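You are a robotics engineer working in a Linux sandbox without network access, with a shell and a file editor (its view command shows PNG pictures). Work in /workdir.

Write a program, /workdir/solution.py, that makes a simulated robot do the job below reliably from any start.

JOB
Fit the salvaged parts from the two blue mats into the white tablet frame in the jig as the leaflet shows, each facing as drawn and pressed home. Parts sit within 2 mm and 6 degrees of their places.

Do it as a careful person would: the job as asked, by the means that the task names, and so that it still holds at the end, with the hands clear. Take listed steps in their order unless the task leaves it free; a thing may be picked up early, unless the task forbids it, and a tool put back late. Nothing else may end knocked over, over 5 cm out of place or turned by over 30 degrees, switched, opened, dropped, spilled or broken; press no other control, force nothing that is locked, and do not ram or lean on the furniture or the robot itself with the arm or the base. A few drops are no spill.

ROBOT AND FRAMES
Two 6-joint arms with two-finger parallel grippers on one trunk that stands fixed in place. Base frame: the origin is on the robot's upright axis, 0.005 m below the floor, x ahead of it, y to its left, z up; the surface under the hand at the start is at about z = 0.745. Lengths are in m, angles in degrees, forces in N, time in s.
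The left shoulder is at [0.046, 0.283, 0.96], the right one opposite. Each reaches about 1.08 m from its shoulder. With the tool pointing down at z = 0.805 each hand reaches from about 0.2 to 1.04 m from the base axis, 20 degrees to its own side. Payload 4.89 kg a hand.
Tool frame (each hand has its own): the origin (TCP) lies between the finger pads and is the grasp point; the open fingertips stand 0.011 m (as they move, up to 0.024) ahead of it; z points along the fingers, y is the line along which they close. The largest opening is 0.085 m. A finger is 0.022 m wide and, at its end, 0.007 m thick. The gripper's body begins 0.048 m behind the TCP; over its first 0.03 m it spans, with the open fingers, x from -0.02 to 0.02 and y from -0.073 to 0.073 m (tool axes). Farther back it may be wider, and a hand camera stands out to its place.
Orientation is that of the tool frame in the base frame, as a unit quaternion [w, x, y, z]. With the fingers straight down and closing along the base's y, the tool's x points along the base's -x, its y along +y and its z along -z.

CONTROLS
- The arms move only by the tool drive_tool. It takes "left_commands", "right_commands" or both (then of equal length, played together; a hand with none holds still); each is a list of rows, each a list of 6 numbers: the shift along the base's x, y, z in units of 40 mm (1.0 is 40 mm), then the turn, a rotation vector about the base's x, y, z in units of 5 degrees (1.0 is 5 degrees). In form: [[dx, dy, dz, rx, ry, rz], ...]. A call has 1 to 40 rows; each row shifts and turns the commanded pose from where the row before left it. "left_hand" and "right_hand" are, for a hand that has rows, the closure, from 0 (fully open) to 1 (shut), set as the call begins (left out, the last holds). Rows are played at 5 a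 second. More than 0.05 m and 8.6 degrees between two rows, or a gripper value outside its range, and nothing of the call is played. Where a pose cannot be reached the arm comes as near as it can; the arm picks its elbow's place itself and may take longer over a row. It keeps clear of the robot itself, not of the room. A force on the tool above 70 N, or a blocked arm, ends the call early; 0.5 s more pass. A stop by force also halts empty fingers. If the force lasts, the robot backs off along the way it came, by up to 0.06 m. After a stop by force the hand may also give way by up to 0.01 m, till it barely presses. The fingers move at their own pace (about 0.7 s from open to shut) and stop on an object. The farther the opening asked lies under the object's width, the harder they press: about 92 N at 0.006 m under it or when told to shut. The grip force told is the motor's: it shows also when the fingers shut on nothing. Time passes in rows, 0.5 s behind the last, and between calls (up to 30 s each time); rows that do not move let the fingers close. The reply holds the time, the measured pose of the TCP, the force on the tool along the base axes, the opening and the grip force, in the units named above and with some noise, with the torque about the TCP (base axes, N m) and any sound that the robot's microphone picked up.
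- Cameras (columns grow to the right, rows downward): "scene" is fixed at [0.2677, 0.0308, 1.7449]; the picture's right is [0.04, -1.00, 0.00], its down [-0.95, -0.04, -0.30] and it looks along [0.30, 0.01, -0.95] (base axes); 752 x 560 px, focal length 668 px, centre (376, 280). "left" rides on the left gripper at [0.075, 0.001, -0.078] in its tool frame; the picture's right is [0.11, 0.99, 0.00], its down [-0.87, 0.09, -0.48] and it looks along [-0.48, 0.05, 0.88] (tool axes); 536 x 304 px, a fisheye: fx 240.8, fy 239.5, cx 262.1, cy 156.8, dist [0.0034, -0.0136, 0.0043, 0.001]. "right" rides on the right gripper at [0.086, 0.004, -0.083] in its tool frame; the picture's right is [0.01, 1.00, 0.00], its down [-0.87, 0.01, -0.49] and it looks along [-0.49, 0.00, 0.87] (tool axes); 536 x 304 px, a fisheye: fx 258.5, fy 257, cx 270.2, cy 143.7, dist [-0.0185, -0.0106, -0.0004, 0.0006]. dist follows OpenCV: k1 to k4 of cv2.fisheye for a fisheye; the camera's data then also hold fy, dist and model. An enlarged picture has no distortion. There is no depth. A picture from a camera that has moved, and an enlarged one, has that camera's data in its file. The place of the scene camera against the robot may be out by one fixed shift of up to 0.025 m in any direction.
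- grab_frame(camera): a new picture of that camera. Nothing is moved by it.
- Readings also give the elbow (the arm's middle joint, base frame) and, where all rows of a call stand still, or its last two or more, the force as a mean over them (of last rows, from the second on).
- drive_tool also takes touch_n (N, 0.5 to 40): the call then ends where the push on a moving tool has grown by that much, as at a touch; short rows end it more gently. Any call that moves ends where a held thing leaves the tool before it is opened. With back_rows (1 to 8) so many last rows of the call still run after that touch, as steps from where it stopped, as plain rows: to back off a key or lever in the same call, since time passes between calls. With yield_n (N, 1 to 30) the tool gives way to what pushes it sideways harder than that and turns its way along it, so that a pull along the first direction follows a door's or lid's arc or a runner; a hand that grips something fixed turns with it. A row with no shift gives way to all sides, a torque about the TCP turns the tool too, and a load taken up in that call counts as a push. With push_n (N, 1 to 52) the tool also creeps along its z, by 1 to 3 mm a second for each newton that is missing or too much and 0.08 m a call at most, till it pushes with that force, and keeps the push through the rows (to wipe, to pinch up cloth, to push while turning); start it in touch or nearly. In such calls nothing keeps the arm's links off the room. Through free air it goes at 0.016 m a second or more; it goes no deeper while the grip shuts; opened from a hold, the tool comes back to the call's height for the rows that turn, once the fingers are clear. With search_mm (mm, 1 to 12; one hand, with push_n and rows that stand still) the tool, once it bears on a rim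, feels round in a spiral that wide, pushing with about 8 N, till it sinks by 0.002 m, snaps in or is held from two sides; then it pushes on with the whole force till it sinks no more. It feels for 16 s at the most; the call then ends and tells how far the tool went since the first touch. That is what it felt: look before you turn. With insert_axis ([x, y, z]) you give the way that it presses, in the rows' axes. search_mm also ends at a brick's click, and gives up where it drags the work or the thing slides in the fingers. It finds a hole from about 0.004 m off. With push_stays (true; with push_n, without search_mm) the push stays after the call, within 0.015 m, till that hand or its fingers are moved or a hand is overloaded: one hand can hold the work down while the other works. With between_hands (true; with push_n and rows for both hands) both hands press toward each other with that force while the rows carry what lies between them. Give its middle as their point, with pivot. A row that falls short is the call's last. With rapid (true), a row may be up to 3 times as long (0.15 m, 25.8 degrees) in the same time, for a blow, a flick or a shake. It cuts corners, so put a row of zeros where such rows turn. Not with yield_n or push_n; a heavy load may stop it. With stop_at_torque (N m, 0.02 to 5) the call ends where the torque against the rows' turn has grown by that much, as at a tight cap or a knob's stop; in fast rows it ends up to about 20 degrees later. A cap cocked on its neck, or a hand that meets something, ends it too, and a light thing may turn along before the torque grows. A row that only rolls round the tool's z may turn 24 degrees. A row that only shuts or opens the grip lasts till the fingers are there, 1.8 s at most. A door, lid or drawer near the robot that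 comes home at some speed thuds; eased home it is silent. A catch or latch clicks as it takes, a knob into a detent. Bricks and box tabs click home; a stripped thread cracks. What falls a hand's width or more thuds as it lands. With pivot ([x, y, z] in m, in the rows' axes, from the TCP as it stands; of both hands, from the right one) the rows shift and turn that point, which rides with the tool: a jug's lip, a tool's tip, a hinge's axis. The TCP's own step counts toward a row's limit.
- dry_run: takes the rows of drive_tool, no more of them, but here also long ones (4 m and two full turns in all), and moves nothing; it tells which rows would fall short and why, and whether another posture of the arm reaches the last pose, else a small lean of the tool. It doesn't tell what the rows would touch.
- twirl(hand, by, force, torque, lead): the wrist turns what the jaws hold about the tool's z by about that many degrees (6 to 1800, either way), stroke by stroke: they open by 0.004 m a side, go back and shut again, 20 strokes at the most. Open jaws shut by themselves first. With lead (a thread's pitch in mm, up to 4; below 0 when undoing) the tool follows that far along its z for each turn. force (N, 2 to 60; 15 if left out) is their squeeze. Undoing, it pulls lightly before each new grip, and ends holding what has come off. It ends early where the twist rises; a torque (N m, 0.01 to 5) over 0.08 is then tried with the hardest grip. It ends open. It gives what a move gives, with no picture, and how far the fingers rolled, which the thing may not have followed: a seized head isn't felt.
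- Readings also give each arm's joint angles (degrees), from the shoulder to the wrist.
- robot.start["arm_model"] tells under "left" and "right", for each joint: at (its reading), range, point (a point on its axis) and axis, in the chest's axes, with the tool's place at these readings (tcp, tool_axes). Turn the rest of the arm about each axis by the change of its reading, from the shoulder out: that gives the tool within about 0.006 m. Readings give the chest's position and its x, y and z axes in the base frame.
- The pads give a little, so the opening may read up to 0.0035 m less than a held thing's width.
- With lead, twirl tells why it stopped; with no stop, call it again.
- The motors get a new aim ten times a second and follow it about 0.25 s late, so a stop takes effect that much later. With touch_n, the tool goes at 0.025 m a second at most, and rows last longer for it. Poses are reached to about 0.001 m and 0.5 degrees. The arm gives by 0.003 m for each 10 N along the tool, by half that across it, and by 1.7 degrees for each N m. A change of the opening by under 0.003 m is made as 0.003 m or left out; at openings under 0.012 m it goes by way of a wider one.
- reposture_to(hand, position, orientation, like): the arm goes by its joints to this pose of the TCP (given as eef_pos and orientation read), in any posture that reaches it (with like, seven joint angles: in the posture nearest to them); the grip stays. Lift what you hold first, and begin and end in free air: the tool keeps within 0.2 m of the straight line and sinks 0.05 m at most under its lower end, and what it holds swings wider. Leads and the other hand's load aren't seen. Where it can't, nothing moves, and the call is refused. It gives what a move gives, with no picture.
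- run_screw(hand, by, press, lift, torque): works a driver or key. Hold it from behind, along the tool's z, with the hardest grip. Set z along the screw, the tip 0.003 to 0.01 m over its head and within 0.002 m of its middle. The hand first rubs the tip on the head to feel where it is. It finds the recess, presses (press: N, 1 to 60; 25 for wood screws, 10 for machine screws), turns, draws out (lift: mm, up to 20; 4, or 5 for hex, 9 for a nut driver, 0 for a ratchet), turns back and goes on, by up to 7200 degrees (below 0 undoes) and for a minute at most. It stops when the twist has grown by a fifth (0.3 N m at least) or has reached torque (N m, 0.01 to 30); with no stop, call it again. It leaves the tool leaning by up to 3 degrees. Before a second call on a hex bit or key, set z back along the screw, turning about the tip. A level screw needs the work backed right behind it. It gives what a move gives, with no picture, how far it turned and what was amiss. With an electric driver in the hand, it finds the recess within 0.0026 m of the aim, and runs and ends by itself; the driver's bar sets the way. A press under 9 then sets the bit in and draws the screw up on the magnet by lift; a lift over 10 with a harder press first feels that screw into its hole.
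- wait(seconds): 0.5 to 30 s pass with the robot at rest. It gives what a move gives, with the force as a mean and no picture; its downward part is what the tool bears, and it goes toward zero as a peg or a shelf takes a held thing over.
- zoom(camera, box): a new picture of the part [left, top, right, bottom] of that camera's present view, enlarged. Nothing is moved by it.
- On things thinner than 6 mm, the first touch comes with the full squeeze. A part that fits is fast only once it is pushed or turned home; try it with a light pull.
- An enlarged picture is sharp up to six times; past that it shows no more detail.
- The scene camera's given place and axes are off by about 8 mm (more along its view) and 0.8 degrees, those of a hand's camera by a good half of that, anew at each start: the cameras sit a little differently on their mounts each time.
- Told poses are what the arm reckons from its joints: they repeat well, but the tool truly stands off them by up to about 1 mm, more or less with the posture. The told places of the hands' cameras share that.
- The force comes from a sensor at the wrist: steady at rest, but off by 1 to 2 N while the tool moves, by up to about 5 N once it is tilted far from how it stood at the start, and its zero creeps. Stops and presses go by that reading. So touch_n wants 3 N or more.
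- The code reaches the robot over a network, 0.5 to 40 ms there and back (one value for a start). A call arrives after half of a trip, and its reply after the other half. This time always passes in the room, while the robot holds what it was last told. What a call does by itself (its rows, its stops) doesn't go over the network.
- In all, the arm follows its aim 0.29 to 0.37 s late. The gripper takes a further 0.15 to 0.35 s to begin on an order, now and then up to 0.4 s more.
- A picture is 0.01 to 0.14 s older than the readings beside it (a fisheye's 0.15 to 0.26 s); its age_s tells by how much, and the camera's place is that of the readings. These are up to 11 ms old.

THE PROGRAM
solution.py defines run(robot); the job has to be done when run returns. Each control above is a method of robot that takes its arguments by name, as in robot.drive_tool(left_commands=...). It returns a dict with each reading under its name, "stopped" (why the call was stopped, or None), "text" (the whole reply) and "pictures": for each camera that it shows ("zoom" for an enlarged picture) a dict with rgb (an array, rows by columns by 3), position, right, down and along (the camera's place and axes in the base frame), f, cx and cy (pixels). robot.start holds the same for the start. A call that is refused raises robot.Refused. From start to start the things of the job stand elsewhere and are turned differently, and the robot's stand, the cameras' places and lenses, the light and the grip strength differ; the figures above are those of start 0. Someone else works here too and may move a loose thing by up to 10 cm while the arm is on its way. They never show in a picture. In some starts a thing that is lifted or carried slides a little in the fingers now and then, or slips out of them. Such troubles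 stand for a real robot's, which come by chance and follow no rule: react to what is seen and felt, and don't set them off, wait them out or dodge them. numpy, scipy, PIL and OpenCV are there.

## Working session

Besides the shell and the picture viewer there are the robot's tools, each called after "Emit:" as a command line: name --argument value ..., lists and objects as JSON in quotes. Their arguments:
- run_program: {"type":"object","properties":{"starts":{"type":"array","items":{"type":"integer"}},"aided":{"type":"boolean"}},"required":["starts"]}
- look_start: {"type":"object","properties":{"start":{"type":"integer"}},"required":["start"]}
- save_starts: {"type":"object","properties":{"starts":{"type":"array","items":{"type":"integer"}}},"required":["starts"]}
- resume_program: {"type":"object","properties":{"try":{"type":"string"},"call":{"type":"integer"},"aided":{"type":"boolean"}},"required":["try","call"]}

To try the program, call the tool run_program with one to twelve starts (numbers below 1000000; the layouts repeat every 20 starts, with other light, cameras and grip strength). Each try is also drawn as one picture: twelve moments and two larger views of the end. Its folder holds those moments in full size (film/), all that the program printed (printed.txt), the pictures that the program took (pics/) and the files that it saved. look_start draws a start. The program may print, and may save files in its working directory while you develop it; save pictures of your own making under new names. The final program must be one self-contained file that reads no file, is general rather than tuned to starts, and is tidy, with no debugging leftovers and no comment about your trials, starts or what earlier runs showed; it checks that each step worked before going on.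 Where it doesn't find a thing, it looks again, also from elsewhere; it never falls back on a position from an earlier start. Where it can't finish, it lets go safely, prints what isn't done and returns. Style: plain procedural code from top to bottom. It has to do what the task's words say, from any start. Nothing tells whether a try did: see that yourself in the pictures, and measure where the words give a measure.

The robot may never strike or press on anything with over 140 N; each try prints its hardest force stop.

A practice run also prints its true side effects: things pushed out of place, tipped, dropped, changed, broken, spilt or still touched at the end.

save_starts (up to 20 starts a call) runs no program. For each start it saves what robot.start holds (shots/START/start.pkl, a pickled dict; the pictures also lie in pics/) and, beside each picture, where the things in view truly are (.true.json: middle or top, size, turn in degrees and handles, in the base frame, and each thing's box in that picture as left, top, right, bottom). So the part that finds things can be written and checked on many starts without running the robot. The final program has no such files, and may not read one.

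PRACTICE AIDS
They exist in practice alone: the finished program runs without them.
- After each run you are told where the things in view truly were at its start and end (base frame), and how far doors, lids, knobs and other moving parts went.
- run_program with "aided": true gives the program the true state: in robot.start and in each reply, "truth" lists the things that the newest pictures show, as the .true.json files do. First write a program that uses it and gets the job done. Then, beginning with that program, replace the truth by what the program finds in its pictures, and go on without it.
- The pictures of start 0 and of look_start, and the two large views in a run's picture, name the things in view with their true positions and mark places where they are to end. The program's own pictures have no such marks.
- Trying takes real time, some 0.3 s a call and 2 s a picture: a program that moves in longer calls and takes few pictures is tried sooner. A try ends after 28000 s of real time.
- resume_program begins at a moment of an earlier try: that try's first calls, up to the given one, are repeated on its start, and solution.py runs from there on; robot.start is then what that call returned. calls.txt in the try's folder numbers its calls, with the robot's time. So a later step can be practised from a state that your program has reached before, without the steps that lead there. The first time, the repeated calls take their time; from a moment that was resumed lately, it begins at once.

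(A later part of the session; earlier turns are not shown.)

```bash
cd /workdir/dev; cat s5_task.py
```

```text
# ---------------------------------------------------------------- choosing a grip

def bay_of(job):
    """A free place on the frame's floor, turned so that the nearer hand can lean far across it to its own side."""
    place = carry(job.frame, (0, 15, 0))
    hand = min(job.hands, key=lambda hand: length(place[:2] - hand.axis))
    side = np.sign(hand.axis[1])
    return pose_of(place, wrist_turn(hand, pose_of(place + (0, 250 * side, 0)))[0] + 90 + 90 * side)


def topples(part):
    return part.model.size.min() < part.model.height


def width_in(part, grip):
    return np.abs(grip[:2, 1]) @ part.model.size


def foot_of(part):
    """The height of the part's lowest corner."""
    return around(part.model, part.pose)[:, 2].min()


def tops_of(things):
    return [carry(pose, model.spots * (1.08, 1.08, 1)) for model, pose in things]


def ridges(job):
    """Points on what stands out of the frame: its rim, the seats' corners and the fitted parts."""
    points = [carry(job.frame, border_of((0, 0, *(job.model.size - 4), 0, 4.4), 3)[0])]
    for part in job.parts:
        top = raised(seat_of(job, part), 2 if part.seat[2, 3] < 1 else 0.6)
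        points += [around(part.faces[TOP], top, margins) for margins in ((1, 1), (1, -3), (-3, 1))]
    return np.vstack(points + tops_of(fitted_parts(job)))


def obstacles(job, part):
    """Points on the ground round the part, the frame, the jig, the mats' edges, the stands and the other parts."""
    ground = ground_grid((*part.pose[:2, 3], foot_of(part)), 75, 3).reshape(-1, 3)
    borders = [(job.frame, job.model.size + more, -3) for more in (JIG, 2 * JIG)]
    borders += [(mat, 2 * half, part.home[2, 3] - STAND - mat[2, 3]) for mat, half in job.mats]
    edges = [carry(pose, border_of((0, 0, *size, 0, height), 3)[0]) for pose, size, height in borders]
    stands = [carry(other.home, other.faces[TOP].spots[::5] * (0.85, 0.85, 0)) for other in job.parts]
    return np.vstack([ground, ridges(job), *edges, *stands, *tops_of(other_parts(job, part))])


def held_off(points, tips, width):
    """How far short of this pose of their tips the points would stop the open fingers."""
    x, y, z = carry(inverse(tips), points).T
    return z[(np.abs(x) < 12.5) & (np.abs(np.abs(y) - width / 2 - 6) < 6.5)].max(initial=0)


def leaning(grip, lean):
    """The grip leant over, with the fingertips' lower corner where their middle was."""
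    return grip @ pose_of(pitch=lean) @ pose_of((11 if lean < 0 else -11, 0, 0))


def bite_of(part, grip):
    """How far the pads reach down the part's sides, where it is widest; 0 if they hardly meet it."""
    model, width = part.model, width_in(part, grip)
    x, y, z = carry(inverse(grip), model.points[model.drops >= 0] * (1, 1, 0) + (0, 0, model.height)).T
    met = z[(np.abs(x) < 11) & (y > width / 2 - 0.3) & (z > 0)]
    return min(met.max(), model.height) if len(met) * model.spacing > 2 and width < WIDEST - 15 else 0


def spare_grips(part):
    """Grips for a part that lies close to other things, each with its cost."""
    grips = []
    for turn in range(0, 360, 90):
        half = width_in(part, pose_of(yaw=turn + 90)) / 2
        for along in np.linspace(-half - 7, half + 7, 15):
            grip = pose_of(yaw=turn) @ pose_of((along, 0, 0))
            overhang = max(abs(along) - half - 2, 0) / 2
            grips += [(grip, 2 + abs(along) / 5 + overhang), (leaning(grip, 25), 4 + abs(along - 2) / 5)]
    return grips


def reach_cost(job, hand, poses):
    """Prefer a short reach and an upright hand, clear of the leaflet and with the camera on the near side."""
    reach = max(stretch(hand, nudged(tips, (0, 0, 50))) for tips in poses)
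    cost = reach / 100 + 1000 * (reach > REACH)
    for tips in poses:
        _, pitch, roll = angles_of(tips)
        x, y, z = (carry(tips, [(-70, 0, 105), (0, 0, 230)]) - job.frame[:3, 3]).T
        cost += np.max((x + 40 - LEAFLET - z / 3) * (np.abs(y) < 280), initial=0) / 5
        cost += 2 * max(0, -tips[0, 0]) + abs(roll) / 8 + abs(pitch) / 25
        cost += 1000 * (abs(wrist_turn(hand, tips)[1]) > 168 or abs(roll) > 30 or not -32 < pitch < 50)
    return cost


def choose_grip(job, part, first_try):
    """The hand, the fingertips' pose on the part, and whether that takes it to its seat or only to the bay.

    Returns None if no grip has a fair chance.
    """
    points, options = obstacles(job, part), []
    grips = [(nudged(part.grip, (0, 0, 0, flip)), 0) for flip in (0, 180)] + ([] if first_try else spare_grips(part))
    targets = [(True, seat_of(job, part), 0)] if part.face == TOP else []
    targets.append((False, bay_of(job), 100 if first_try or len(part.faces) == 1 or lies_in_bay(job, part) else 5))
    for same, (grip, cost) in itertools.product(range(0, 360, period_of(part)), grips):
        pose, width, bite = nudged(part.pose, (0, 0, 0, same)), width_in(part, grip), bite_of(part, grip)
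        start = pose @ grip
        high = 0 if first_try else held_off(points, start, width)
        if bite - high < 0.5:
            continue
        risk = 6 * max(min(3.5, part.model.height) + high - bite, 0) + high
        risk += sum(abs(miss[:3, 1] @ start[:3, 1]) * 100 / (10 + length((miss - start)[:2, 3])) for miss in part.misses)
        for hand, (to_seat, target, detour) in itertools.product(job.hands, targets):
            drop = max(held_off(points, target @ grip, width) - high, 0) if cost else 0
            total = cost + risk + detour + 3 * drop + reach_cost(job, hand, [start, target @ grip])
            options.append((-total, hand, pose, grip, to_seat))
    if not options or best_of(options)[0] < -1000:
        return None
    total, hand, part.pose, grip, to_seat = best_of(options)
    note("=====", part.name, hand.name, "face", part.face, "seat" if to_seat else "bay", -total, grip)  #DEV
    return use_hand(job, hand), grip, to_seat


def period_of(part):
    """The turn after which the part looks the same as it lies."""
    return {TOP: part.period, SIDE: 180, BACK: min(part.period, 180)}[part.face]


# ---------------------------------------------------------------- fitting the parts

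# The leaflet's steps: the part, its seat in the frame's drawing, the turn after which it looks the same,
# the grip (place along its x, turn of the hand, depth under its top) and whether it snaps in.
STEPS = [
    ("charging board", (82, -57, 0.7), 360, (0, 90, 3.6), True),
    ("main board", (-13, -57, 0.55), 360, (-52, 0, 4.2), True),
    ("square shield can", (-13, -57, 3.2), 90, (0, 0, 3.5), True),
    ("long shield can", (-51, -57, 3.2), 180, (0, 90, 3.5), True),
    ("flex link", (54, -57, 3.35), 180, (0, 90, 4.6), True),
    ("headphone jack", (-103, -61, 0), 360, (0, 0, 3.7), True),
    ("side key", (-120.55, 44.45, 0), 180, (0, 90, 3.7), True),
    ("camera module", (-99, 66, 0), 90, (0, 0, 4.2), True),
    ("aerial block", (-93, 30, 0), 180, (0, 0, 3.6), True),
    ("buzzer motor", (104, 38, 0), 90, (0, 0, 4.2), True),
    ("narrow board", (96, 68, 0.55), 360, (0, 90, 3.5), True),
    ("speaker", (-102, -16, 0), 180, (0, 0, 3.9), False),
    ("speaker", (104, -8, 0), 180, (0, 0, 3.9), False),
    ("battery", (-41, 20, 0), 360, (0, 90, 3.7), False),
    ("battery", (41, 20, 0), 360, (0, 90, 3.7), False),
]
GIVE = np.array([0.37, 0.37, 0.43])  # how far the arm gives way, in mm for each newton


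def see_frame(job, hand, part, pose):
    """Measure the frame while the part at this pose hides some of it."""
    if not track_frame(job, hand, [(part.model, pose)]):
        raise RuntimeError("the frame is not to be seen")


def see_part(hand, part, guess, radius, turn):
    """A close view of the part, how well it shows and where; of its like-looking turns that nearest to the guess."""
    view = look(hand, around(part.model, guess, radius + 6), 600)
    quality, pose = recognise(view, part.model, guess, radius, turn, (0, -4, 4))
    note("  see", quality, inverse(guess) @ pose)  #DEV
    keep("see " + part.name, views=[view], pose=pose, guess=guess, scale=_D.scale, face=part.face)  #DEV
    turned = angles_of(inverse(guess) @ pose)[0]
    return view, quality, nudged(pose, (0, 0, 0, wrapped(turned, period_of(part)) - turned))


def touch_top(hand, part, yaw, above=8):
    """Set the shut fingertips on the middle of the part; returns how much higher it is than it looked."""
    top = carry(part.pose, (0, 0, part.model.height))
    move(hand, pose_of(top + (0, 0, tip_reach(0) + above), yaw), 0)
    drive(hand, [STILL], 0)
    lower(hand, above + 6)
    return fingertips(hand)[2] - top[2]


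def measure_part(hand, part, grip, radius):
    """Find just where the level part lies, from above and from the side."""
    guess, yaw = level(part.pose), angles_of(part.pose @ grip)[0]
    point_camera(hand, guess[:3, 3], 175, yaw, 20)
    above, quality, pose = see_part(hand, part, guess, radius, 180 if part.face == TOP else 10)
    if quality < LIKELY or length(turn_between(guess, pose)) > 20:
        raise RuntimeError("the %s is not where it was" % part.name)
    move(hand, pose_of(pose[:3, 3] + (0, 0, 36 + part.model.height), yaw))
    aside, quality, second = see_part(hand, part, level(pose), 7, 4)
    if quality > LIKELY and part.face != SIDE:
        pose = triangulate([above, aside], [pose, second], part.model)
    part.pose = level(pose)
    note("seen", part.pose, "moved", inverse(guess) @ part.pose)  #DEV


def close_on(hand, width):
    """Shut the fingers on a thing of that width, gently if that is firm enough; tells whether they have it."""
    drive(hand, [STILL], width - (3 if width > 12 else 1.7))
    if read(hand, "grasp_force") < 8:
        drive(hand, [STILL], width - 7)
    return holds(hand) and abs(opening_of(hand) - width) < 2.3


def pick_up(job, hand, part, grip, higher=0):
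    """Grip the part, which felt so much higher than it looked, by its edges and lift it; returns its pose in the hand."""
    width = width_in(part, grip)
    off_stand = length((part.pose - part.home)[:3, 3] / (15, 15, 4)) > 1
    to_ground = abs(angles_of(grip)[1]) > 1 or part.face == SIDE or off_stand and part.model.height < 4.3
    height = -4 if to_ground else higher + part.model.height - part.depth
    ridge = held_off(ridges(job), part.pose @ grip, width)
    if ridge > 0:
        height = max(height, ridge + 0.2)
    height -= 0.8 * len(part.misses)
    goal = nudged(part.pose, (0, 0, height)) @ nudged(grip, (0, 0, tip_reach(width)))
    clear = job.frame[2, 3] + 16 - foot_of(part)
    above = raised(goal, max(clear - 4, 18, part.model.height + 8) - height)
    part.misses.append(part.pose @ grip)
    move(hand, above, width + 7)
    drive(hand, [STILL], width + 7)
    if length((hand_pose(hand) - above)[:3, 3]) > 4 or length(turn_between(hand_pose(hand), above)) > 4:
        raise RuntimeError("the %s arm does not reach the %s that way" % (hand.name, part.name))
    free = load_on(hand)
    if lower(hand, hand_pose(hand)[2, 3] - goal[2, 3]):
        drive(hand, [row((0, 0, -2)), STILL])
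    held = inverse(grip)
    held[:3, 3] = carry(inverse(hand_pose(hand)), raised(part.pose, higher / 2)[:3, 3]) * (1, 0, 1)
    caught = close_on(hand, width) and not hand.heard.snap
    note("grip", opening_of(hand) - width, read(hand, "grasp_force"), "depth", higher + part.model.height - carry(inverse(part.pose), fingertips(hand))[2], read(hand, "force"), held)  #DEV
    if caught:
        drive(hand, [row((0, 0, 2))] * 5 + [STILL] * 3)
        note("load", load_on(hand) - free)  #DEV
    if not caught or not holds(hand):
        raise RuntimeError("the fingers did not get the %s" % part.name)
    if (load_on(hand) - free)[2] < -1.8 or length(load_on(hand) - free) > 3.5:
        raise RuntimeError("the %s does not come free" % part.name)
    part.misses, part.sightings, part.lost = [], [], True
    rise(hand, max(clear - 2, 6))
    return held


def slide_clear(job, part):
    """Drag a part that is hard to grip towards open ground, with the shut fingertips."""
    points = obstacles(job, part)
    points = points[points[:, 2] > min(foot_of(part) + 1.5, job.frame[2, 3] + 3)]
    steps = [carry(pose_of(yaw=yaw), (22, 0, 0)) for yaw in range(0, 360, 20)]
    rooms = [sum(outside_by((0, 0, *part.model.size, 0), carry(inverse(part.pose), points - share * step)).min()
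                 for share in (0.3, 1)) for step in steps]
    step = steps[np.argmax(rooms)]
    note("=====", part.name, "slide", np.rint(step))  #DEV
    hand, part.misses = nearer_hand(job, part.pose[:3, 3]), []
    touch_top(hand, part, 0, 22)
    drive(hand, [STILL] * 2 + [row(step / 12)] * 12, push_n=4)
    rise(hand, 30)
    part.pose = pose_of(step / 2) @ part.pose


def hold_at(hand, part, held, pose, stride=10):
    """Carry the part to this pose."""
    mishap(hand, part, held, pose, stride)  #DEV
    move(hand, pose @ inverse(held), stride=stride)
    if not holds(hand):
        raise RuntimeError("the %s slipped out on the way" % part.name)


def put_in_bay(hand, part, held, pose):
    hold_at(hand, part, held, raised(pose, 26), 20)
    hold_at(hand, part, held, raised(pose, 16))
    lower(hand, 22)
    release(hand)
    part.pose, part.lost = pose_of(pose[:3, 3]), False


def lies_in_bay(job, part):
    offset = inverse(bay_of(job)) @ part.pose
    return length(offset[:2, 3]) < 28 and offset[2, 2] > 0.98 and abs(wrapped(angles_of(offset)[0], period_of(part))) < 50


def tip_over(job, part):
    """Give a part that lies in the bay a quarter turn about its length."""
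    bay, half = bay_of(job), part.model.size[1] / 2
    turned = angles_of(inverse(bay) @ part.pose)[0]
    part.pose = nudged(part.pose, (0, 0, 0, wrapped(turned, period_of(part)) - turned))
    place, lean, roll = (0.7 - half, 0, 65) if part.face == SIDE else (half + 1.6 * (part.model.height - 3.4), -32, 102)
    note("=====", part.name, "tip face", part.face)  #DEV
    hand, grip = nearer_hand(job, bay[:3, 3]), leaning(pose_of((0, place, 0), -90), lean)
    measure_part(hand, part, grip, 4)
    held = pick_up(job, hand, part, grip)
    part.doubted = False
    put_in_bay(hand, part, held, bay @ pose_of(roll=roll) @ pose_of((0, half, 0)))


def see_held(hand, part, held):
    """How the part sits in the fingers now."""
    guess = hand_pose(hand) @ held
    view = look(hand, around(part.model, guess, 12), 600)
    freedom = (*np.abs(held[:2, :2].T) @ (2, 0.5), 0.1, 0.5, 0.3, 0.3)
    pose, share = fit_pose([view], part.model, guess, freedom)
    note("hover", share, inverse(guess) @ pose, "grip", read(hand, "grasp_force"))  #DEV
    keep("hover " + part.name, views=[view], pose=pose, guess=guess, scale=_D.scale, tool=hand_pose(hand))  #DEV
    if share < 0.5:
        quality, slid = recognise(view, part.model, guess, 8, 3)
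        note("slid", quality, inverse(guess) @ slid)  #DEV
        pose = slid if quality > GOOD else guess
    return inverse(hand_pose(hand)) @ pose


def rub(hand, direction, force):
    """Shift what the hand bears on to and fro, so that it finds its way in."""
    step = direction * (1, 1, 0)
    drive(hand, [STILL] * 2 + [row(step)] * 3 + [row(-step)] * 6 + [row(step)] * 3, push_n=force)


def bear_down(hand, limit, room=np.inf, **options):
    """Push harder and harder, steering against any sideways force, till something snaps in or the limit is reached.

    Returns how far it has steered, and whether the hand has stayed within the room that it has to sink.
    """
    steered, lowest = np.zeros(3), hand_pose(hand)[2, 3] - room
    for force in (*range(8, limit, 6), limit, limit):
        if hand.heard.snap or hand_pose(hand)[2, 3] < lowest:
            break
        aside = np.rint(read(hand, "force") * GIVE * (1, 1, 0))
        drive(hand, [row(aside)] + [STILL] * 3, push_n=force, insert_axis=[0, 0, -1], **options)
        steered += aside
    note("pressed", read(hand, "force"), hand.heard.snap, steered)  #DEV
    return steered, hand_pose(hand)[2, 3] >= lowest


def ease_off(hand, steered):
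    drive(hand, [row((read(hand, "force") * GIVE * (0, 0, 1) - steered) / 5)] * 5)


def put_on_seat(job, hand, part, held):
    """Carry the part over its seat, line it up by sight, lower it and let go.

    A part that would topple is pressed in while it is held.
    """
    for height, stride in ((24, 24), (9, 10)):
        hold_at(hand, part, held, raised(seat_of(job, part), height), stride)
        see_frame(job, hand, part, hand_pose(hand) @ held)
    if not topples(part):
        held = see_held(hand, part, held)
    seat = seat_of(job, part)
    seat = mischief(part, seat)  #DEV
    hold_at(hand, part, held, raised(seat, 8))
    lower(hand, 9)
    part.pose, part.lost = seat, False
    note("landed", inverse(part.pose) @ hand_pose(hand) @ held, "tips", fingertips(hand)[2] - seat[2, 3], read(hand, "force"), hand.heard.snap)  #DEV
    if topples(part) and not hand.heard.snap:
        rub(hand, seat[:3, 1], 4)
        steered, _ = bear_down(hand, 26, 3)
        ease_off(hand, steered)
    release(hand)


def on_its_seat(job, hand, part):
    """Look from above whether the part lies between its seat's corners."""
    for yaw, tilt in ((0, 20), (40, 8)):
        point_camera(hand, seat_of(job, part)[:3, 3], 175, yaw, tilt)
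        see_frame(job, hand, part, seat_of(job, part))
        seat = raised(seat_of(job, part), 1)
        view, quality, pose = see_part(hand, part, seat, 10, 180)
        if quality > LIKELY:
            part.pose = along_sight(view, pose, (seat - pose)[2, 3])
            offset = inverse(seat) @ part.pose
            note("released", offset)  #DEV
            return np.abs(offset[:2, 3]).max() < 1.2 and abs(angles_of(offset)[0]) < 5
    return False


def lies_flat(job, hand, part):
    """Look from two sides whether all of the part's corners are down."""
    views, poses = [], []
    for yaw in (45, -45):
        point_camera(hand, seat_of(job, part)[:3, 3], 175, yaw, 0)
        see_frame(job, hand, part, seat_of(job, part))
        view, _, pose = see_part(hand, part, seat_of(job, part), 5, 8)
        back = inverse(seat_of(job, part))
        view.camera, view.blockers = back @ view.camera, [(back @ box, *ends) for box, *ends in view.blockers]
        views.append(view)
        poses.append(back @ pose)
    offset, share = fit_pose(views, part.model, triangulate(views, poses, part.model), (2, 2, 2, 3, 5, 5), (1, 0.6, 0.4))
    note("flat", offset, around(part.model, offset)[:, 2], share)  #DEV
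    return share > LIKELY and length(offset[:2, 3]) < 1.5 and around(part.model, offset)[:, 2].max() < 0.9


def counter_place(job, part):
    """The place on the frame's floor where a hand can hold it down against a push on the part."""
    return carry(job.frame, np.clip(-part.seat[:3, 3], (-48, -15, 0), (48, 25, 0)))


def hold_frame(hand, place):
    """Hold the frame down at this place, leaning away from the other hand; returns how far it has steered."""
    tips = leaning(pose_of(place, -75 * np.sign(hand.axis[1])), -20)
    for height in (60, 10):
        move(hand, raised(nudged(tips, (0, 0, tip_reach(0))), height), 0)
    if not lower(hand, 20):
        raise RuntimeError("the %s hand does not feel the frame" % hand.name)
    return bear_down(hand, 44, push_stays=True)[0]


def press(hand, part, yaw, firmly, may_tip):
    """Press on the part with the shut fingertips; if firmly, rub it in first and push harder.

    Tells whether the frame stayed down; where it may tip, the push ends as soon as it does.
    """
    higher = touch_top(hand, part, yaw)
    note("top", higher + 1, hand.heard.snap)  #DEV
    if firmly and not hand.heard.snap:
        rub(hand, part.pose[:3, 0], 5)
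        rub(hand, part.pose[:3, 1], 5)
    steered, steady = bear_down(hand, 52, higher + 3.3 if may_tip else np.inf)
    if firmly and part.snaps and steady and not hand.heard.snap:
        drive(hand, [row((0, 0, -1))] * 4 + [STILL] * 3)
    ease_off(hand, steered)
    rise(hand, 30, 12)
    return steady


def press_home(job, hand, part):
    """Press the part in; tells whether it snapped in or, if it has no catch, lies flat.

    The frame may overhang the jig. Once it has tipped, or a push has failed, the other hand holds it down
    if there is room for both.
    """
    apart = seat_of(job, part)[:3, 3] - counter_place(job, part)
    room_for_two = length(apart) > 125
    for again in (False, True):
        helper = None
        if room_for_two and (again or job.frame_tips):
            hand, helper = job.hands if apart[1] > 0 else job.hands[::-1]
        if not on_its_seat(job, use_hand(job, hand), part) or job.heard.snap:
            return job.heard.snap
        outward = -45 * np.sign(hand.axis[1])
        yaw = outward + wrapped(angles_of(part.pose)[0] + 90 * part.model.size.argmax() - outward, 180)
        if helper:
            move(hand, pose_of(part.pose[:3, 3] + (0, 0, 50), yaw), 0)
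            steered = hold_frame(helper, counter_place(job, part))
            press(hand, part, yaw, again, False)
            ease_off(helper, steered)
            rise(helper, 50, 10)
            park(helper)
        elif not press(hand, part, yaw, again, room_for_two):
            job.frame_tips = True
            note("ERR TIPS")  #DEV
            continue
        if job.heard.snap or not part.snaps and lies_flat(job, hand, part):
            return True
    part.doubted = True
    return False


def take_step(job, part, first_try):
    """Fit the part, or else lay it so that it can be fitted next; tells whether it is home."""
    if part.face != TOP and lies_in_bay(job, part) and len(part.misses) < 2:
        tip_over(job, part)
        return False
    choice = choose_grip(job, part, first_try) if len(part.misses) < 3 else None
    if choice is None:
        slide_clear(job, part)
        return False
    (hand, grip, to_seat), higher = choice, 0
    if first_try:
        measure_part(hand, part, grip, 14)
        if not topples(part):
            higher = touch_top(hand, part, angles_of(part.pose @ grip)[0])
            note("touched", higher)  #DEV
            rise(hand, 10)
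    held = pick_up(job, hand, part, grip, higher)
    if not to_seat:
        put_in_bay(hand, part, held, bay_of(job))
        return False
    put_on_seat(job, hand, part, held)
    return press_home(job, hand, part)


def fit_part(job, part):
    """Bring the part to its seat and press it home; when a step goes wrong, find it again and go on from there."""
    before = overview(job, part)
    job.heard.snap = False
    for attempt in range(24):
        try:
            if attempt:
                hand = nearer_hand(job, job.frame[:3, 3])
                point_camera(hand, job.frame[:3, 3], 220, 0, 12)
                track_frame(job, hand)
                find(job, part, likely_places(job, part, before))
            part.done = take_step(job, part, attempt == 0)
        except job.troubles as trouble:
            print("Trying again: %s." % trouble)
            note("ERR", trouble)  #DEV
            for hand in job.hands:
                let_go(hand)
            part.done = job.heard.snap
        if part.done:
            return
    raise RuntimeError("the %s could not be fitted" % part.name)


def take_stock(job):
    """Measure the cameras and the frame, then find the mats and the parts on them."""
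    left, right = job.hands
    frame, scale = spot_frame(use_hand(job, left))
    frame, scale = calibrate(left, frame, scale)
    job.frame, second_scale = calibrate(use_hand(job, right), frame, scale)
    scale = (scale + second_scale) / 2
    _D.scale = job.scale = scale  #DEV
    _D.job = job  #DEV
    job.model, job.mats = build_model(DRAWINGS["frame"], scale), find_mats(job)
    for name, seat, period, (along, turn, depth), snaps in STEPS:
        faces = [build_model(drawing, scale, face != TOP) for face, drawing in enumerate(faces_of(name))]
        job.parts.append(SimpleNamespace(
            name=name, faces=faces, seat=pose_of(np.multiply(seat, scale)), period=period, snaps=snaps,
            grip=pose_of((along * scale, 0, 0), turn), depth=depth, face=TOP, model=faces[TOP], pose=None, home=None,
            misses=[], sightings=[], lost=True, doubted=False, done=False))
    spot_parts(job)


def run(robot):
    heard = SimpleNamespace(snap=False)
    job = SimpleNamespace(hands=[new_hand(robot, name, heard) for name in ("left", "right")], heard=heard, parts=[],
                          frame_tips=False, troubles=(RuntimeError, robot.Refused))
    try:
        take_stock(job)
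        for part in job.parts:
            fit_part(job, part)
        for part in job.parts:
            part.done = part.snaps or on_its_seat(job, nearer_hand(job, part.home[:3, 3]), part)
            if not part.done:
                fit_part(job, part)
        print("All %d parts are fitted." % len(job.parts))
    except (*job.troubles, LookupError) as trouble:
        left = [part.name for part in job.parts if not part.done] if job.parts else ["all parts"]
        print("Stopped: %s. Not fitted: %s." % (trouble, ", ".join(left) or "none"))
        note("STOP", traceback.format_exc())  #DEV
    for hand in job.hands:
        try:
            let_go(hand)
            park(hand)
        except job.troubles as trouble:
            print("The %s hand is not clear: %s." % (hand.name, trouble))
```

```bash
cd /workdir/dev; cat s1_models.py s2_vision.py
```

```text
"""Fit the salvaged parts from the two blue mats into the tablet frame, in the leaflet's order.

Lengths are in mm and angles in degrees. A pose is a 4 x 4 matrix into the base frame.
"""
import itertools
from types import SimpleNamespace

import cv2
import numpy as np
from scipy.optimize import least_squares
from scipy.spatial.transform import Rotation

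# ---------------------------------------------------------------- what the things look like

WHITE, BEIGE, STEEL, SILVER = (200, 200, 196), (165, 163, 142), (128, 130, 134), (175, 175, 170)
GREY, DARK, BLACK = (125, 122, 120), (62, 62, 64), (45, 45, 47)
GOLD, BRASS, YELLOW, ORANGE = (195, 155, 70), (130, 105, 52), (205, 155, 45), (175, 98, 58)
RED, GREEN, TEAL, NAVY, LENS = (115, 40, 38), (55, 110, 62), (45, 105, 112), (45, 72, 100), (25, 30, 65)
CREAM, IVORY, GILT = (185, 183, 162), (175, 173, 165), (190, 150, 70)
SHINY = (SILVER, GILT)


def mirrored(x, y, dx, dy, *rest):
    """The same patch at x +- dx and y +- dy."""
    return [(x + a, y + b, *rest) for a in {-dx, dx} for b in {-dy, dy}]


# A drawing lists patches (x, y, width, length, corner radius, height, colour) in painting order,
# the outline first, facing as in the leaflet's view from above. The true size is measured.
DRAWINGS = {
    "frame": [
        (0, 0, 246, 168, 10, 0, WHITE), (-0.6, 19.08, 160.9, 113.9, 1, 0, STEEL),
        *[(x, y, 48.1, 8.15, 0, 0, CREAM) for x in (-41, 41) for y in (-12, 20, 52)],
        (-13, -57, 120, 28, 7, 0, BEIGE), (82, -57, 40, 20, 6, 0, BEIGE),
        (-102, -16, 20, 40, 6, 0, BEIGE), (104, -8, 20, 40, 6, 0, BEIGE),
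        (-103, -61, 16, 9.6, 4, 0, BEIGE), (-93, 30, 12, 24, 4.5, 0, BEIGE),
        (-99, 66, 11, 11, 4, 0, BEIGE), (96, 68, 26, 10, 4, 0, BEIGE), (104, 38, 13, 13, 4.5, 0, BEIGE),
        (88.86, -35.9, 7.65, 7.65, 1, 0, DARK), (-114.56, 17.93, 2.6, 11.95, 0, 0, DARK),
        (-112.04, -43.9, 5.65, 3.68, 0, 0, DARK)],
    "main board": [
        (0, 0, 120, 28, 1, 1.6, GREEN), (33.25, 2.6, 11.8, 5.7, 0, 2.4, SILVER),
        (27, -5.5, 12.2, 5.7, 0, 2.4, SILVER), (39.1, -6.6, 5, 4.3, 0, 2.4, SILVER),
        *mirrored(-38, 0, 11.9, 7.9, 5.4, 5.4, 0, 3.8, WHITE),
        *mirrored(0, 0, 7.9, 7.9, 5.4, 5.4, 0, 3.8, WHITE),
        *mirrored(51, 0, 3.7, 5.7, 3.8, 3.8, 0, 3.8, WHITE),
        (-38, 0, 26.8, 18.8, 0, 2.8, GOLD), (-38, 0, 25.2, 17.2, 0, 2.8, DARK),
        (0, 0, 18.8, 18.8, 0, 2.8, GOLD), (0, 0, 17.2, 17.2, 0, 2.8, DARK), (51, 0, 8, 12, 0, 2.8, WHITE)],
    "charging board": [
        (0, 0, 40, 20, 1, 1.6, TEAL),
        *[(x, y, size, size, size / 2, 1.6, colour) for size, colour in ((3.6, GOLD), (1.7, BLACK))
          for x, y in ((12.4, 7.3), (-12.4, 7.3), (-12.4, -7.3))],
        (-0.8, -3.1, 10.2, 4.9, 0, 2.5, DARK), (8.5, -6.6, 8.4, 6.6, 1, 2.5, SILVER), (-12, 0, 8, 12, 0, 2.8, WHITE)],
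    "long shield can": [(0, 0, 26, 18, 1, 2.6, SILVER)],
    "square shield can": [(0, 0, 18, 18, 1, 2.6, SILVER)],
    "flex link": [
        (0, 0, 40, 9, 0, 2.4, ORANGE), *mirrored(0, 0, 16, 0, 8, 12, 0, 2.9, ORANGE),
        *mirrored(0, 0, 16, 0, 6.1, 10.1, 0, 3, SILVER)],
    "headphone jack": [
        (0, 0, 16, 9.5, 0.5, 5.25, IVORY), (-6.4, 0, 2.8, 8.4, 0, 5.3, BLACK),
        *[(x, 0, 1.5, 8, 0, 5.3, GILT) for x in (-2, 2, 5.5)]],
    "side key": [(0, 0, 4.2, 21, 1.2, 5.4, GREY)],
    "camera module": [(0, 0, 10.6, 10.6, 0.3, 4.9, SILVER), (0, 0, 8.8, 8.8, 4.4, 6, BLACK),
                      (0, 0, 4.4, 4.4, 2.2, 6.2, LENS)],
    "aerial block": [
        (0, 0, 12, 24, 1, 3.6, BRASS), (-3.5, 0.5, 2.1, 20, 0, 3.6, GILT), (0, 0, 2.1, 21, 0, 3.6, GILT),
        (3.5, -0.5, 2.1, 20, 0, 3.6, GILT), (-1.75, 9.5, 5.6, 2, 0, 3.6, GILT), (1.75, -9.5, 5.6, 2, 0, 3.6, GILT)],
    "buzzer motor": [(0, 0, 13, 13, 1.5, 3.6, RED), (0, 0, 10, 10, 5, 5.25, SILVER)],
    "narrow board": [
        (0, 0, 26, 10, 1, 1.5, NAVY), (-2.7, -1.2, 9.6, 4.4, 0, 2.4, SILVER),
        (-3.65, 3, 1.4, 2.3, 0, 1.9, GOLD), (8, 0, 6, 6, 0, 2.65, WHITE)],
    "speaker": [
        (0, 0, 20, 40, 2, 5, BLACK), *mirrored(0, 0, 4, 16, 3.1, 3.1, 0, 5, GOLD),
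        (0, 0, 13.1, 24, 4, 5, GREY), (0, 0, 10.6, 21.1, 3, 5, DARK)],
    "battery": [
        (0, 0, 56, 100, 2, 4, WHITE), (0, 5, 46, 70, 1, 4, DARK), (0, -45, 56, 10, 0, 4, YELLOW),
        *mirrored(0, -45.5, 12, 0, 6, 5, 0, 4, (225, 195, 110))],
}

TOP, SIDE, BACK = range(3)


def faces_of(name):
    """Drawings of a part with its top up, on its side and on its back; the long parts do not tumble."""
    drawing = DRAWINGS[name]
    _, _, width, depth, _, body, colour = drawing[0]
    short, long = sorted((width, depth))
    height = max(patch[5] for patch in drawing)
    if long > 60:
        return [drawing]
    if name == "flex link":
        return [drawing, mirrored(0, 0, 16, 0, 8, 3, 0, 12, ORANGE), drawing[:3]]
    if name.endswith("board"):
        body, colour = 2.4, BLACK
    return [drawing, [(0, 0, long, body, 0, short, colour)], [(0, 0, long, short, 1, height, colour)]]
# ---------------------------------------------------------------- geometry

inverse = np.linalg.inv
length = np.linalg.norm


def pose_of(position=(0, 0, 0), yaw=0, pitch=0, roll=0):
    pose = np.eye(4)
    pose[:3, :3] = Rotation.from_euler("ZYX", [yaw, pitch, roll], degrees=True).as_matrix()
    pose[:3, 3] = position
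    return pose


def nudged(pose, change):
    """The pose shifted and turned in its own axes by (x, y, z, yaw, pitch, roll)."""
    return pose @ pose_of(change[:3], *change[3:6])


def angles_of(pose):
    return Rotation.from_matrix(pose[:3, :3]).as_euler("ZYX", degrees=True)


def raised(pose, height):
    return pose_of((0, 0, height)) @ pose


def level(pose, height=0):
    return pose_of(pose[:3, 3] + (0, 0, height), angles_of(pose)[0])


def turn_between(pose, other):
    return Rotation.from_matrix(other[:3, :3] @ pose[:3, :3].T).as_rotvec(degrees=True)


def carry(pose, points):
    return np.asarray(points, float) @ pose[:3, :3].T + pose[:3, 3]


def corners_of(pose, half):
    """The corners of a rectangle at this pose, given half of its sides."""
    return carry(pose, np.c_[np.array([(-1, -1), (1, -1), (1, 1), (-1, 1)]) * half, np.zeros(4)])


def around(model, pose, margin=0):
    """The corners of a thing's outline, widened by the margin."""
    return corners_of(pose, model.size / 2 + margin)


def covers(pose, half, points):
    """Which points lie over or under a rectangle at this pose."""
    return (np.abs(carry(inverse(pose), points)[..., :2]) <= half).all(axis=-1)


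def wrapped(angle, period=360):
    return (angle + period / 2) % period - period / 2


def best_of(matches):
    """Of tuples that begin with a score, the one that scores highest."""
    return max(matches, key=lambda match: match[0])


def tip_reach(opening):
    """How far the fingertips stand ahead of the TCP: they swing on links."""
    return np.sqrt(57.15 ** 2 - (opening / 2 - 6) ** 2) - 33.15


def outside_by(patch, points):
    """Signed distance of the points from a patch's border."""
    x, y, width, depth, radius = patch[:5]
    gap = np.abs(points[..., :2] - (x, y)) - (width / 2 - radius, depth / 2 - radius)
    return length(np.maximum(gap, 0), axis=-1) + np.minimum(gap.max(axis=-1), 0) - radius


def patch_at(shapes, points):
    """Index of the patch that shows at each point, -1 for none."""
    index = np.full(len(points), -1)
    for i, shape in enumerate(shapes):
        index[outside_by(shape, points) < 0] = i
    return index


def border_of(shape, spacing):
    """Points on a patch's border, and the outward normals there."""
    x, y, width, depth, radius, height = shape
    if np.isclose(2 * radius, width):
        turn = np.linspace(0, 2 * np.pi, int(np.pi * width / spacing) + 4, endpoint=False)
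        normals = np.c_[np.cos(turn), np.sin(turn), 0 * turn]
        return (x, y, height) + radius * normals, normals
    points, normals = [], []
    for nx, ny in ((1, 0), (-1, 0), (0, 1), (0, -1)):
        half = max((depth if nx else width) / 2 - max(radius, 0.5), 0)
        count = int(2 * half / spacing) + 1
        for along in ((np.arange(count) + 0.5) / count * 2 - 1) * half:
            points.append((x + nx * width / 2 + ny * along, y + ny * depth / 2 + nx * along, height))
            normals.append((nx, ny, 0))
    return np.array(points), np.array(normals, float)


def build_model(drawing, scale, rough=False):
    """A drawing as edge points (with normal, colour step and drop) and as coloured spots.

    A rough model also counts edges that run into the foot of their side face.
    """
    shapes = np.array([patch[:6] for patch in drawing], float) * scale
    colours = np.array([patch[6] for patch in drawing], float)
    shiny = np.array([patch[6] in SHINY for patch in drawing])
    size = 2 * (np.abs(shapes[:, :2]) + shapes[:, 2:4] / 2).max(axis=0)
    spacing = np.clip(size.max() / 70, 0.4, 1.5)
    edges = []
    for i, shape in enumerate(shapes):
        points, normals = border_of(shape, spacing)
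        inner, outer = patch_at(shapes, points - 0.1 * normals), patch_at(shapes, points + 0.3 * normals)
        drop = shape[5] - np.where(outer < 0, 0, shapes[outer, 5])
        step = np.where(outer[:, None] < 0, 0, colours[i] - colours[outer])
        keep = (inner == i) & (outer < i) & (drop >= 0) & np.where(outer < 0, drop > 0, step.any(axis=1))
        step /= np.maximum(length(step, axis=1, keepdims=True), 1)
        step[shiny[i] | shiny[outer]] = 0
        edges.append(np.c_[points, normals, step, drop][keep])
    feet = edges[0] * (1, 1, 0, 1, 1, 1, 0, 0, 0, -1)
    edges = np.vstack(edges + [feet])
    spots = np.array(list(itertools.product(np.linspace(-0.46, 0.46, 24), repeat=2))) * size
    owner = patch_at(shapes, spots)
    spots, owner = np.c_[spots, shapes[owner, 5]][owner >= 0], owner[owner >= 0]
    sides = np.rint(np.arctan2(edges[:, 4], edges[:, 3]) / (np.pi / 2)).astype(int) % 4
    return SimpleNamespace(size=size, height=shapes[:, 5].max(), body=shapes[0, 5], spacing=spacing, rough=rough,
                           points=edges[:, :3], normals=edges[:, 3:6], steps=edges[:, 6:9], drops=edges[:, 9],
                           sides=sides, spots=spots, colours=colours[owner])


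# ---------------------------------------------------------------- seeing

FAINT, LIKELY, GOOD, SURE = 0.3, 0.45, 0.62, 0.8  # how well a model matches a view


def to_pixels(lens, camera, points):
    local = carry(inverse(camera), points)
    flat = local[..., :2] / np.maximum(local[..., 2:], 1e-3)
    if lens.get("model") == "fisheye":
        radius = np.maximum(length(flat, axis=-1, keepdims=True), 1e-9)
        angle = np.arctan(radius)
        flat = flat / radius * angle * np.polyval([*lens["dist"][::-1], 1], angle ** 2)
    return flat * (lens["f"], lens.get("fy", lens["f"])) + (lens["cx"] - 0.5, lens["cy"] - 0.5)


def colours_at(view, points):
    """The picture's colours at a two-dimensional array of points."""
    pixels = to_pixels(view.lens, view.camera, points).astype(np.float32)
    return cv2.remap(view.image, pixels, None, cv2.INTER_LINEAR, borderMode=cv2.BORDER_REPLICATE)


def pixel_size(view, point):
    return length(point - view.camera[:3, 3]) / view.lens["f"]


def in_sight(view, points):
    """Which points are in the picture and not behind one of the view's blocking boxes."""
    pixels = to_pixels(view.lens, view.camera, points)
    seen = ((pixels > 3) & (pixels < np.array(view.image.shape[1::-1]) - 4)).all(axis=-1)
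    for pose, low, high in view.blockers:
        eye = carry(inverse(pose), view.camera[:3, 3])
        ray = carry(inverse(pose), points) - eye + 1e-9
        a, b = (np.array(low) - eye) / ray, (np.array(high) - eye) / ray
        enter, leave = np.minimum(a, b).max(axis=-1), np.maximum(a, b).min(axis=-1)
        seen &= (enter > leave) | (enter > 1) | (leave < 0)
    return seen


def gripper_boxes(tool, opening):
    """The fingers and the body as boxes in the hand's upright axes."""
    tip, inner = -tip_reach(opening), opening / 2
    boxes = [(tool, (-22, -inner - 45, tip + 40), (22, -inner + 2, 120)),
             (tool, (-22, inner - 2, tip + 40), (22, inner + 45, 120)), (tool, (-38, -45, 45), (38, 45, 150))]
    for side in (-1, 1):
        boxes.append((tool, (-11.5, side * (inner + 0.3), tip), (11.5, side * (inner + 9), tip + 42)))
        boxes.append((tool, (-9, side * (inner + 7), tip + 1), (9, side * (inner + 20), tip + 42)))
    return boxes


def along_sight(view, pose, rise):
    """The pose shifted along the view's line of sight till it is so much higher."""
    ray = (pose - view.camera)[:3, 3]
    return pose_of(ray * rise / ray[2]) @ pose


def without(view, things, headroom=0.5):
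    """The view with what lies behind these (model, pose) pairs counted as hidden."""
    boxes = [(pose, (*(-model.size / 2 - 1.5), -2), (*(model.size / 2 + 1.5), model.body + headroom))
             for model, pose in things]
    return SimpleNamespace(**{**vars(view), "blockers": view.blockers + boxes})


def clean_edges(view, model, pose):
    """The edge points that show clearly, and the room round each up to the other edge of its side face."""
    to_eye = carry(inverse(pose), view.camera[:3, 3]) - model.points
    face = np.abs(model.drops) * (to_eye * model.normals).sum(axis=1) / to_eye[:, 2]
    clear = (face > 1) | ((face < 0.25) | model.rough) & (model.drops >= 0)
    index = np.flatnonzero(in_sight(view, carry(pose, model.points)) & clear)
    return index, np.where(face > 1, face / 2, np.inf)[index]


def measure_edges(view, model, pose, span):
    """Seek each edge within the span: the indices found, where they are, and the indices sought."""
    index, room = clean_edges(view, model, pose)
    if not len(index):
        return index, np.zeros((0, 3)), index
    points, normals, steps = model.points[index], model.normals[index], model.steps[index]
    pixel = pixel_size(view, pose[:3, 3])
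    count = max(int(2 * span / pixel), 4)
    offsets = np.arange(-count, count + 1) * pixel / 2
    lines = points[:, None] + offsets[:, None] * normals[:, None]
    sideways = np.cross(normals, (0, 0, model.spacing))[:, None]
    profile = np.mean([colours_at(view, carry(pose, lines + k * sideways)) for k in np.linspace(-0.5, 0.5, 5)], axis=0)
    slope = cv2.Sobel(cv2.GaussianBlur(profile, (7, 1), 1.2), -1, 1, 0, ksize=1)
    slope /= profile.mean(axis=(1, 2), keepdims=True) + 30
    strength = np.where(steps.any(axis=1)[:, None], -(slope * steps[:, None]).sum(axis=2), length(slope, axis=2))
    before, middle, after = strength[:, :-2], strength[:, 1:-1], strength[:, 2:]
    peaks = np.where((middle > before) & (middle >= after) & (middle > 0.025), middle, 0)
    away = offsets[1:-1] / np.minimum(room, offsets[-1])[:, None]
    peaks *= np.exp(-away ** 2) * (np.abs(away) < 1)
    best = peaks.argmax(axis=1)
    at = np.arange(len(index)), best
    bend = np.minimum(before[at] - 2 * middle[at] + after[at], -1e-9)
    offset = offsets[best + 1] + pixel / 4 * (before[at] - after[at]) / bend
    found = peaks[at] > 0
    return index[found], carry(pose, points + offset[:, None] * normals)[found], index


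def edge_errors(model, pose, eye, index, seen, scale=1.0):
    """How far the lines of sight through the seen points pass from the model's edges."""
    back = inverse(pose)
    eye = carry(back, eye)
    rays, points = carry(back, seen) - eye, model.points[index] * scale
    hits = eye + rays * ((points[:, 2] - eye[2]) / rays[:, 2])[:, None]
    return ((hits - points) * model.normals[index]).sum(axis=1)


def softened(errors, width):
    """Errors for a least-squares fit in which those beyond the width hardly count."""
    return np.sign(errors) * np.sqrt(np.log1p((errors / width) ** 2))


def fit_pose(views, model, guess, freedom, spans=(1.5, 0.8, 0.5)):
    """Fit the model's edges to the views. Freedom tells how far each of the six values may be out.

    Returns the pose and the share of the edges that were seen where it has them; all four sides count alike.
    """
    freedom, change = np.array(freedom, float), np.zeros(6)
    for span in spans:
        found = [(view.camera[:3, 3], *measure_edges(view, model, nudged(guess, change * freedom), span))
                 for view in views]
        if sum(len(index) for _, index, _, _ in found) < 12:
            return guess, 0.0

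        def errors(change):
            pose = nudged(guess, change * freedom)
            return np.concatenate([edge_errors(model, pose, eye, index, seen) for eye, index, seen, _ in found])

        change = least_squares(lambda c: np.r_[0.4 * softened(errors(c), span / 4), c], change,
                               x_scale="jac", ftol=1e-4).x
    near = max(0.25, 0.7 * max(pixel_size(view, guess[:3, 3]) for view in views))
    hits = model.sides[np.concatenate([index for _, index, _, _ in found])][np.abs(errors(change)) < near]
    sought = model.sides[np.concatenate([index for *_, index in found])]
    weights = 1 / (np.bincount(sought) + 2)
    return nudged(guess, change * freedom), weights[hits].sum() / weights[sought].sum()


def colour_error(view, model, pose):
    """How unlike the drawing's colours those at this pose are; brightness counts little."""
    spots = carry(pose, model.spots)
    seen = in_sight(view, spots)
    if seen.mean() < 0.3:
        return np.inf
    ratio = np.log((colours_at(view, spots[None, seen])[0] + 25) / (model.colours[seen] + 25))
    light = ratio.mean(axis=1)
    tint = length(ratio - light[:, None], axis=1).mean()
    tint += 4 * max(tint - 0.12 - np.log(model.colours + 25).std(axis=1).mean(), 0)
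    return tint + 0.3 * np.abs(light - np.median(light)).mean() + 0.5 * max(abs(np.median(light)) - 0.35, 0)


def ground_grid(centre, half, cell):
    """A level rectangle of points round the centre; rows run along y, columns along x."""
    x, y = np.meshgrid(*(np.arange(-count, count + 1) * cell for count in np.ones(2) * half // cell))
    return np.dstack([x, y, 0 * x]) + centre


def edge_features(view, grid, cell):
    """For each cell the direction of the brightness step, and the line of any colour step."""
    shrink = cell / pixel_size(view, grid.mean(axis=(0, 1)))
    smooth = SimpleNamespace(**{**vars(view), "image": cv2.GaussianBlur(view.image, (0, 0), 0.4 * shrink)})
    image = np.log(colours_at(smooth, grid) + 30)
    gx, gy = cv2.Sobel(image, -1, 1, 0) / 8, cv2.Sobel(image, -1, 0, 1) / 8
    power = (gx ** 2 + gy ** 2).mean(axis=2)
    power = (power + cv2.GaussianBlur(power, (0, 0), 1.5)) / 2 + 0.025 ** 2
    features = np.dstack([gx.mean(axis=2) / np.sqrt(power), gy.mean(axis=2) / np.sqrt(power),
                          (gx ** 2 - gy ** 2).mean(axis=2) / power, (2 * gx * gy).mean(axis=2) / power])
    return (features * in_sight(view, grid)[..., None]).astype(np.float32)


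def candidates(view, model, guess, radius, turn=180, count=4):
    """The poses within the radius (one, or one for each axis) and the turn of the guess whose edges match best."""
    plane, tilt, reach = level(guess), angles_of(guess)[1:], length(model.size) / 2
    eye = carry(inverse(plane), view.camera[:3, 3])
    cell = max(np.clip(reach / 45, 0.35, 2.5), 0.8 * pixel_size(view, plane[:3, 3]), np.max(radius) / 280)
    half = int((reach + model.height) / cell) + 2
    grid = ground_grid(0, radius + (half + 1) * cell, cell)
    features = edge_features(view, carry(plane, grid), cell)
    sign = np.where(np.abs(model.steps.sum(axis=1)) > 1.5, -np.sign(model.steps.sum(axis=1)), 0)
    best, best_yaw, upper = -np.inf, 0, model.drops >= 0
    for yaw in np.linspace(-turn, turn, 2 * int(np.radians(turn) * reach / cell / 2.5) + 3):
        pose = pose_of(0, yaw, *tilt)
        rays = carry(pose, model.points) - eye
        cells = (eye - rays * eye[2] / rays[:, 2:]) / cell + half
        column, row = np.clip(np.rint(cells[:, :2]).astype(int), 0, 2 * half).T
        nx, ny, _ = pose[:3, :3] @ model.normals.T
        template = np.zeros((2 * half + 1, 2 * half + 1, 4), np.float32)
        wanted = np.c_[sign * nx, sign * ny, (sign == 0) * (nx ** 2 - ny ** 2), (sign == 0) * 2 * nx * ny]
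        np.add.at(template, (row[upper], column[upper]), wanted[upper])
        score = cv2.matchTemplate(features, template, cv2.TM_CCORR) / upper.sum()
        best_yaw, best = np.where(score > best, yaw, best_yaw), np.maximum(score, best)
    places, poses = grid[half:-half, half:-half] * (1 - model.points[upper, 2].mean() / eye[2]), []
    for _ in range(count):
        at = np.unravel_index(best.argmax(), best.shape)
        if best[at] > 0.15:
            poses.append(plane @ pose_of(places[at], best_yaw[at], *tilt))
        best[length(places - places[at], axis=2) < max(0.3 * model.size.min(), 2)] = 0
    return poses


def recognise(view, model, guess, radius, turn=180, heights=(0,)):
    """How well (up to 1) and where the thing shows best within the radius and turn of the guess."""
    best = 0.0, guess
    for height in heights:
        poses = candidates(view, model, raised(guess, height), radius, turn)
        if turn == 180:
            poses += [nudged(pose, (0, 0, 0, 180)) for pose in poses]
        for pose in poses:
            pose, share = fit_pose([view], model, pose, (3, 3, 2, 5, 1, 1))
            quality = share - 0.5 * colour_error(view, model, pose)
            if quality > best[0]:
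                best = quality, pose
        if best[0] > SURE:
            break
    return best


def triangulate(views, poses, model):
    """The first of the poses, shifted to where the lines of sight to the thing's top cross."""
    top = (0, 0, model.points[model.drops >= 0, 2].mean())
    points = [carry(pose, top) for pose in poses]
    rays = [point - view.camera[:3, 3] for view, point in zip(views, points)]
    across = [np.eye(3) - np.outer(ray, ray) / (ray @ ray) for ray in rays]
    crossing = np.linalg.solve(sum(across), sum(matrix @ point for matrix, point in zip(across, points)))
    return pose_of(crossing - points[0]) @ poses[0]


def sunk_by(model, pose, solids):
    """How deep the thing at this pose would stick in the solids, which are (model, pose) pairs."""
    underside, depth = carry(pose, model.spots * (1, 1, 0)), 0
    for solid, place in solids:
        under_top = solid.body - carry(inverse(place), underside)[:, 2]
        depth = np.maximum(depth, under_top * covers(place, solid.size / 2, underside))
    return np.median(depth)


def settle(views, model, sighting, solids):
    """How well and where the thing fits all the views; it is sought along the first view's line of sight."""
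    wide, matches = 1.5 + model.size.max() / 25, []
    for height in range(-8, 17, 4):
        pose, share = fit_pose(views, model, along_sight(views[0], sighting, height), (3, 3, 6, 5, 15, 15),
                               (wide, wide, wide / 2, 1, 0.5))
        colour = np.median([colour_error(view, model, pose) for view in views])
        matches.append((share - 0.5 * colour - 0.12 * np.clip(sunk_by(model, pose, solids) - 1, 0, 3), pose))
    quality, pose = best_of(matches)
    if np.ptp(around(model, pose)[:, 2]) < 2.8:
        pose = level(nudged(pose, (0, 0, model.height)), -model.height)
    return quality, pose


def dimple_contrast(view, model, pose):
    """How strongly small spots stand out from the grain on the thing's upper face."""
    grid = ground_grid((0, 0, model.height), 0.37 * model.size.min(), 0.15)
    image = cv2.GaussianBlur(np.log(colours_at(view, carry(pose, grid)).mean(axis=2) + 25), (0, 0), 2.5)
    xx, yy, xy = (cv2.Sobel(image, -1, *order)[6:-6, 6:-6] for order in ((2, 0), (0, 2), (1, 1)))
    roundness = np.abs(xx + yy) - np.hypot(xx - yy, 2 * xy)
    return roundness.max() / (np.median(np.abs(xx + yy)) + 0.001)
```

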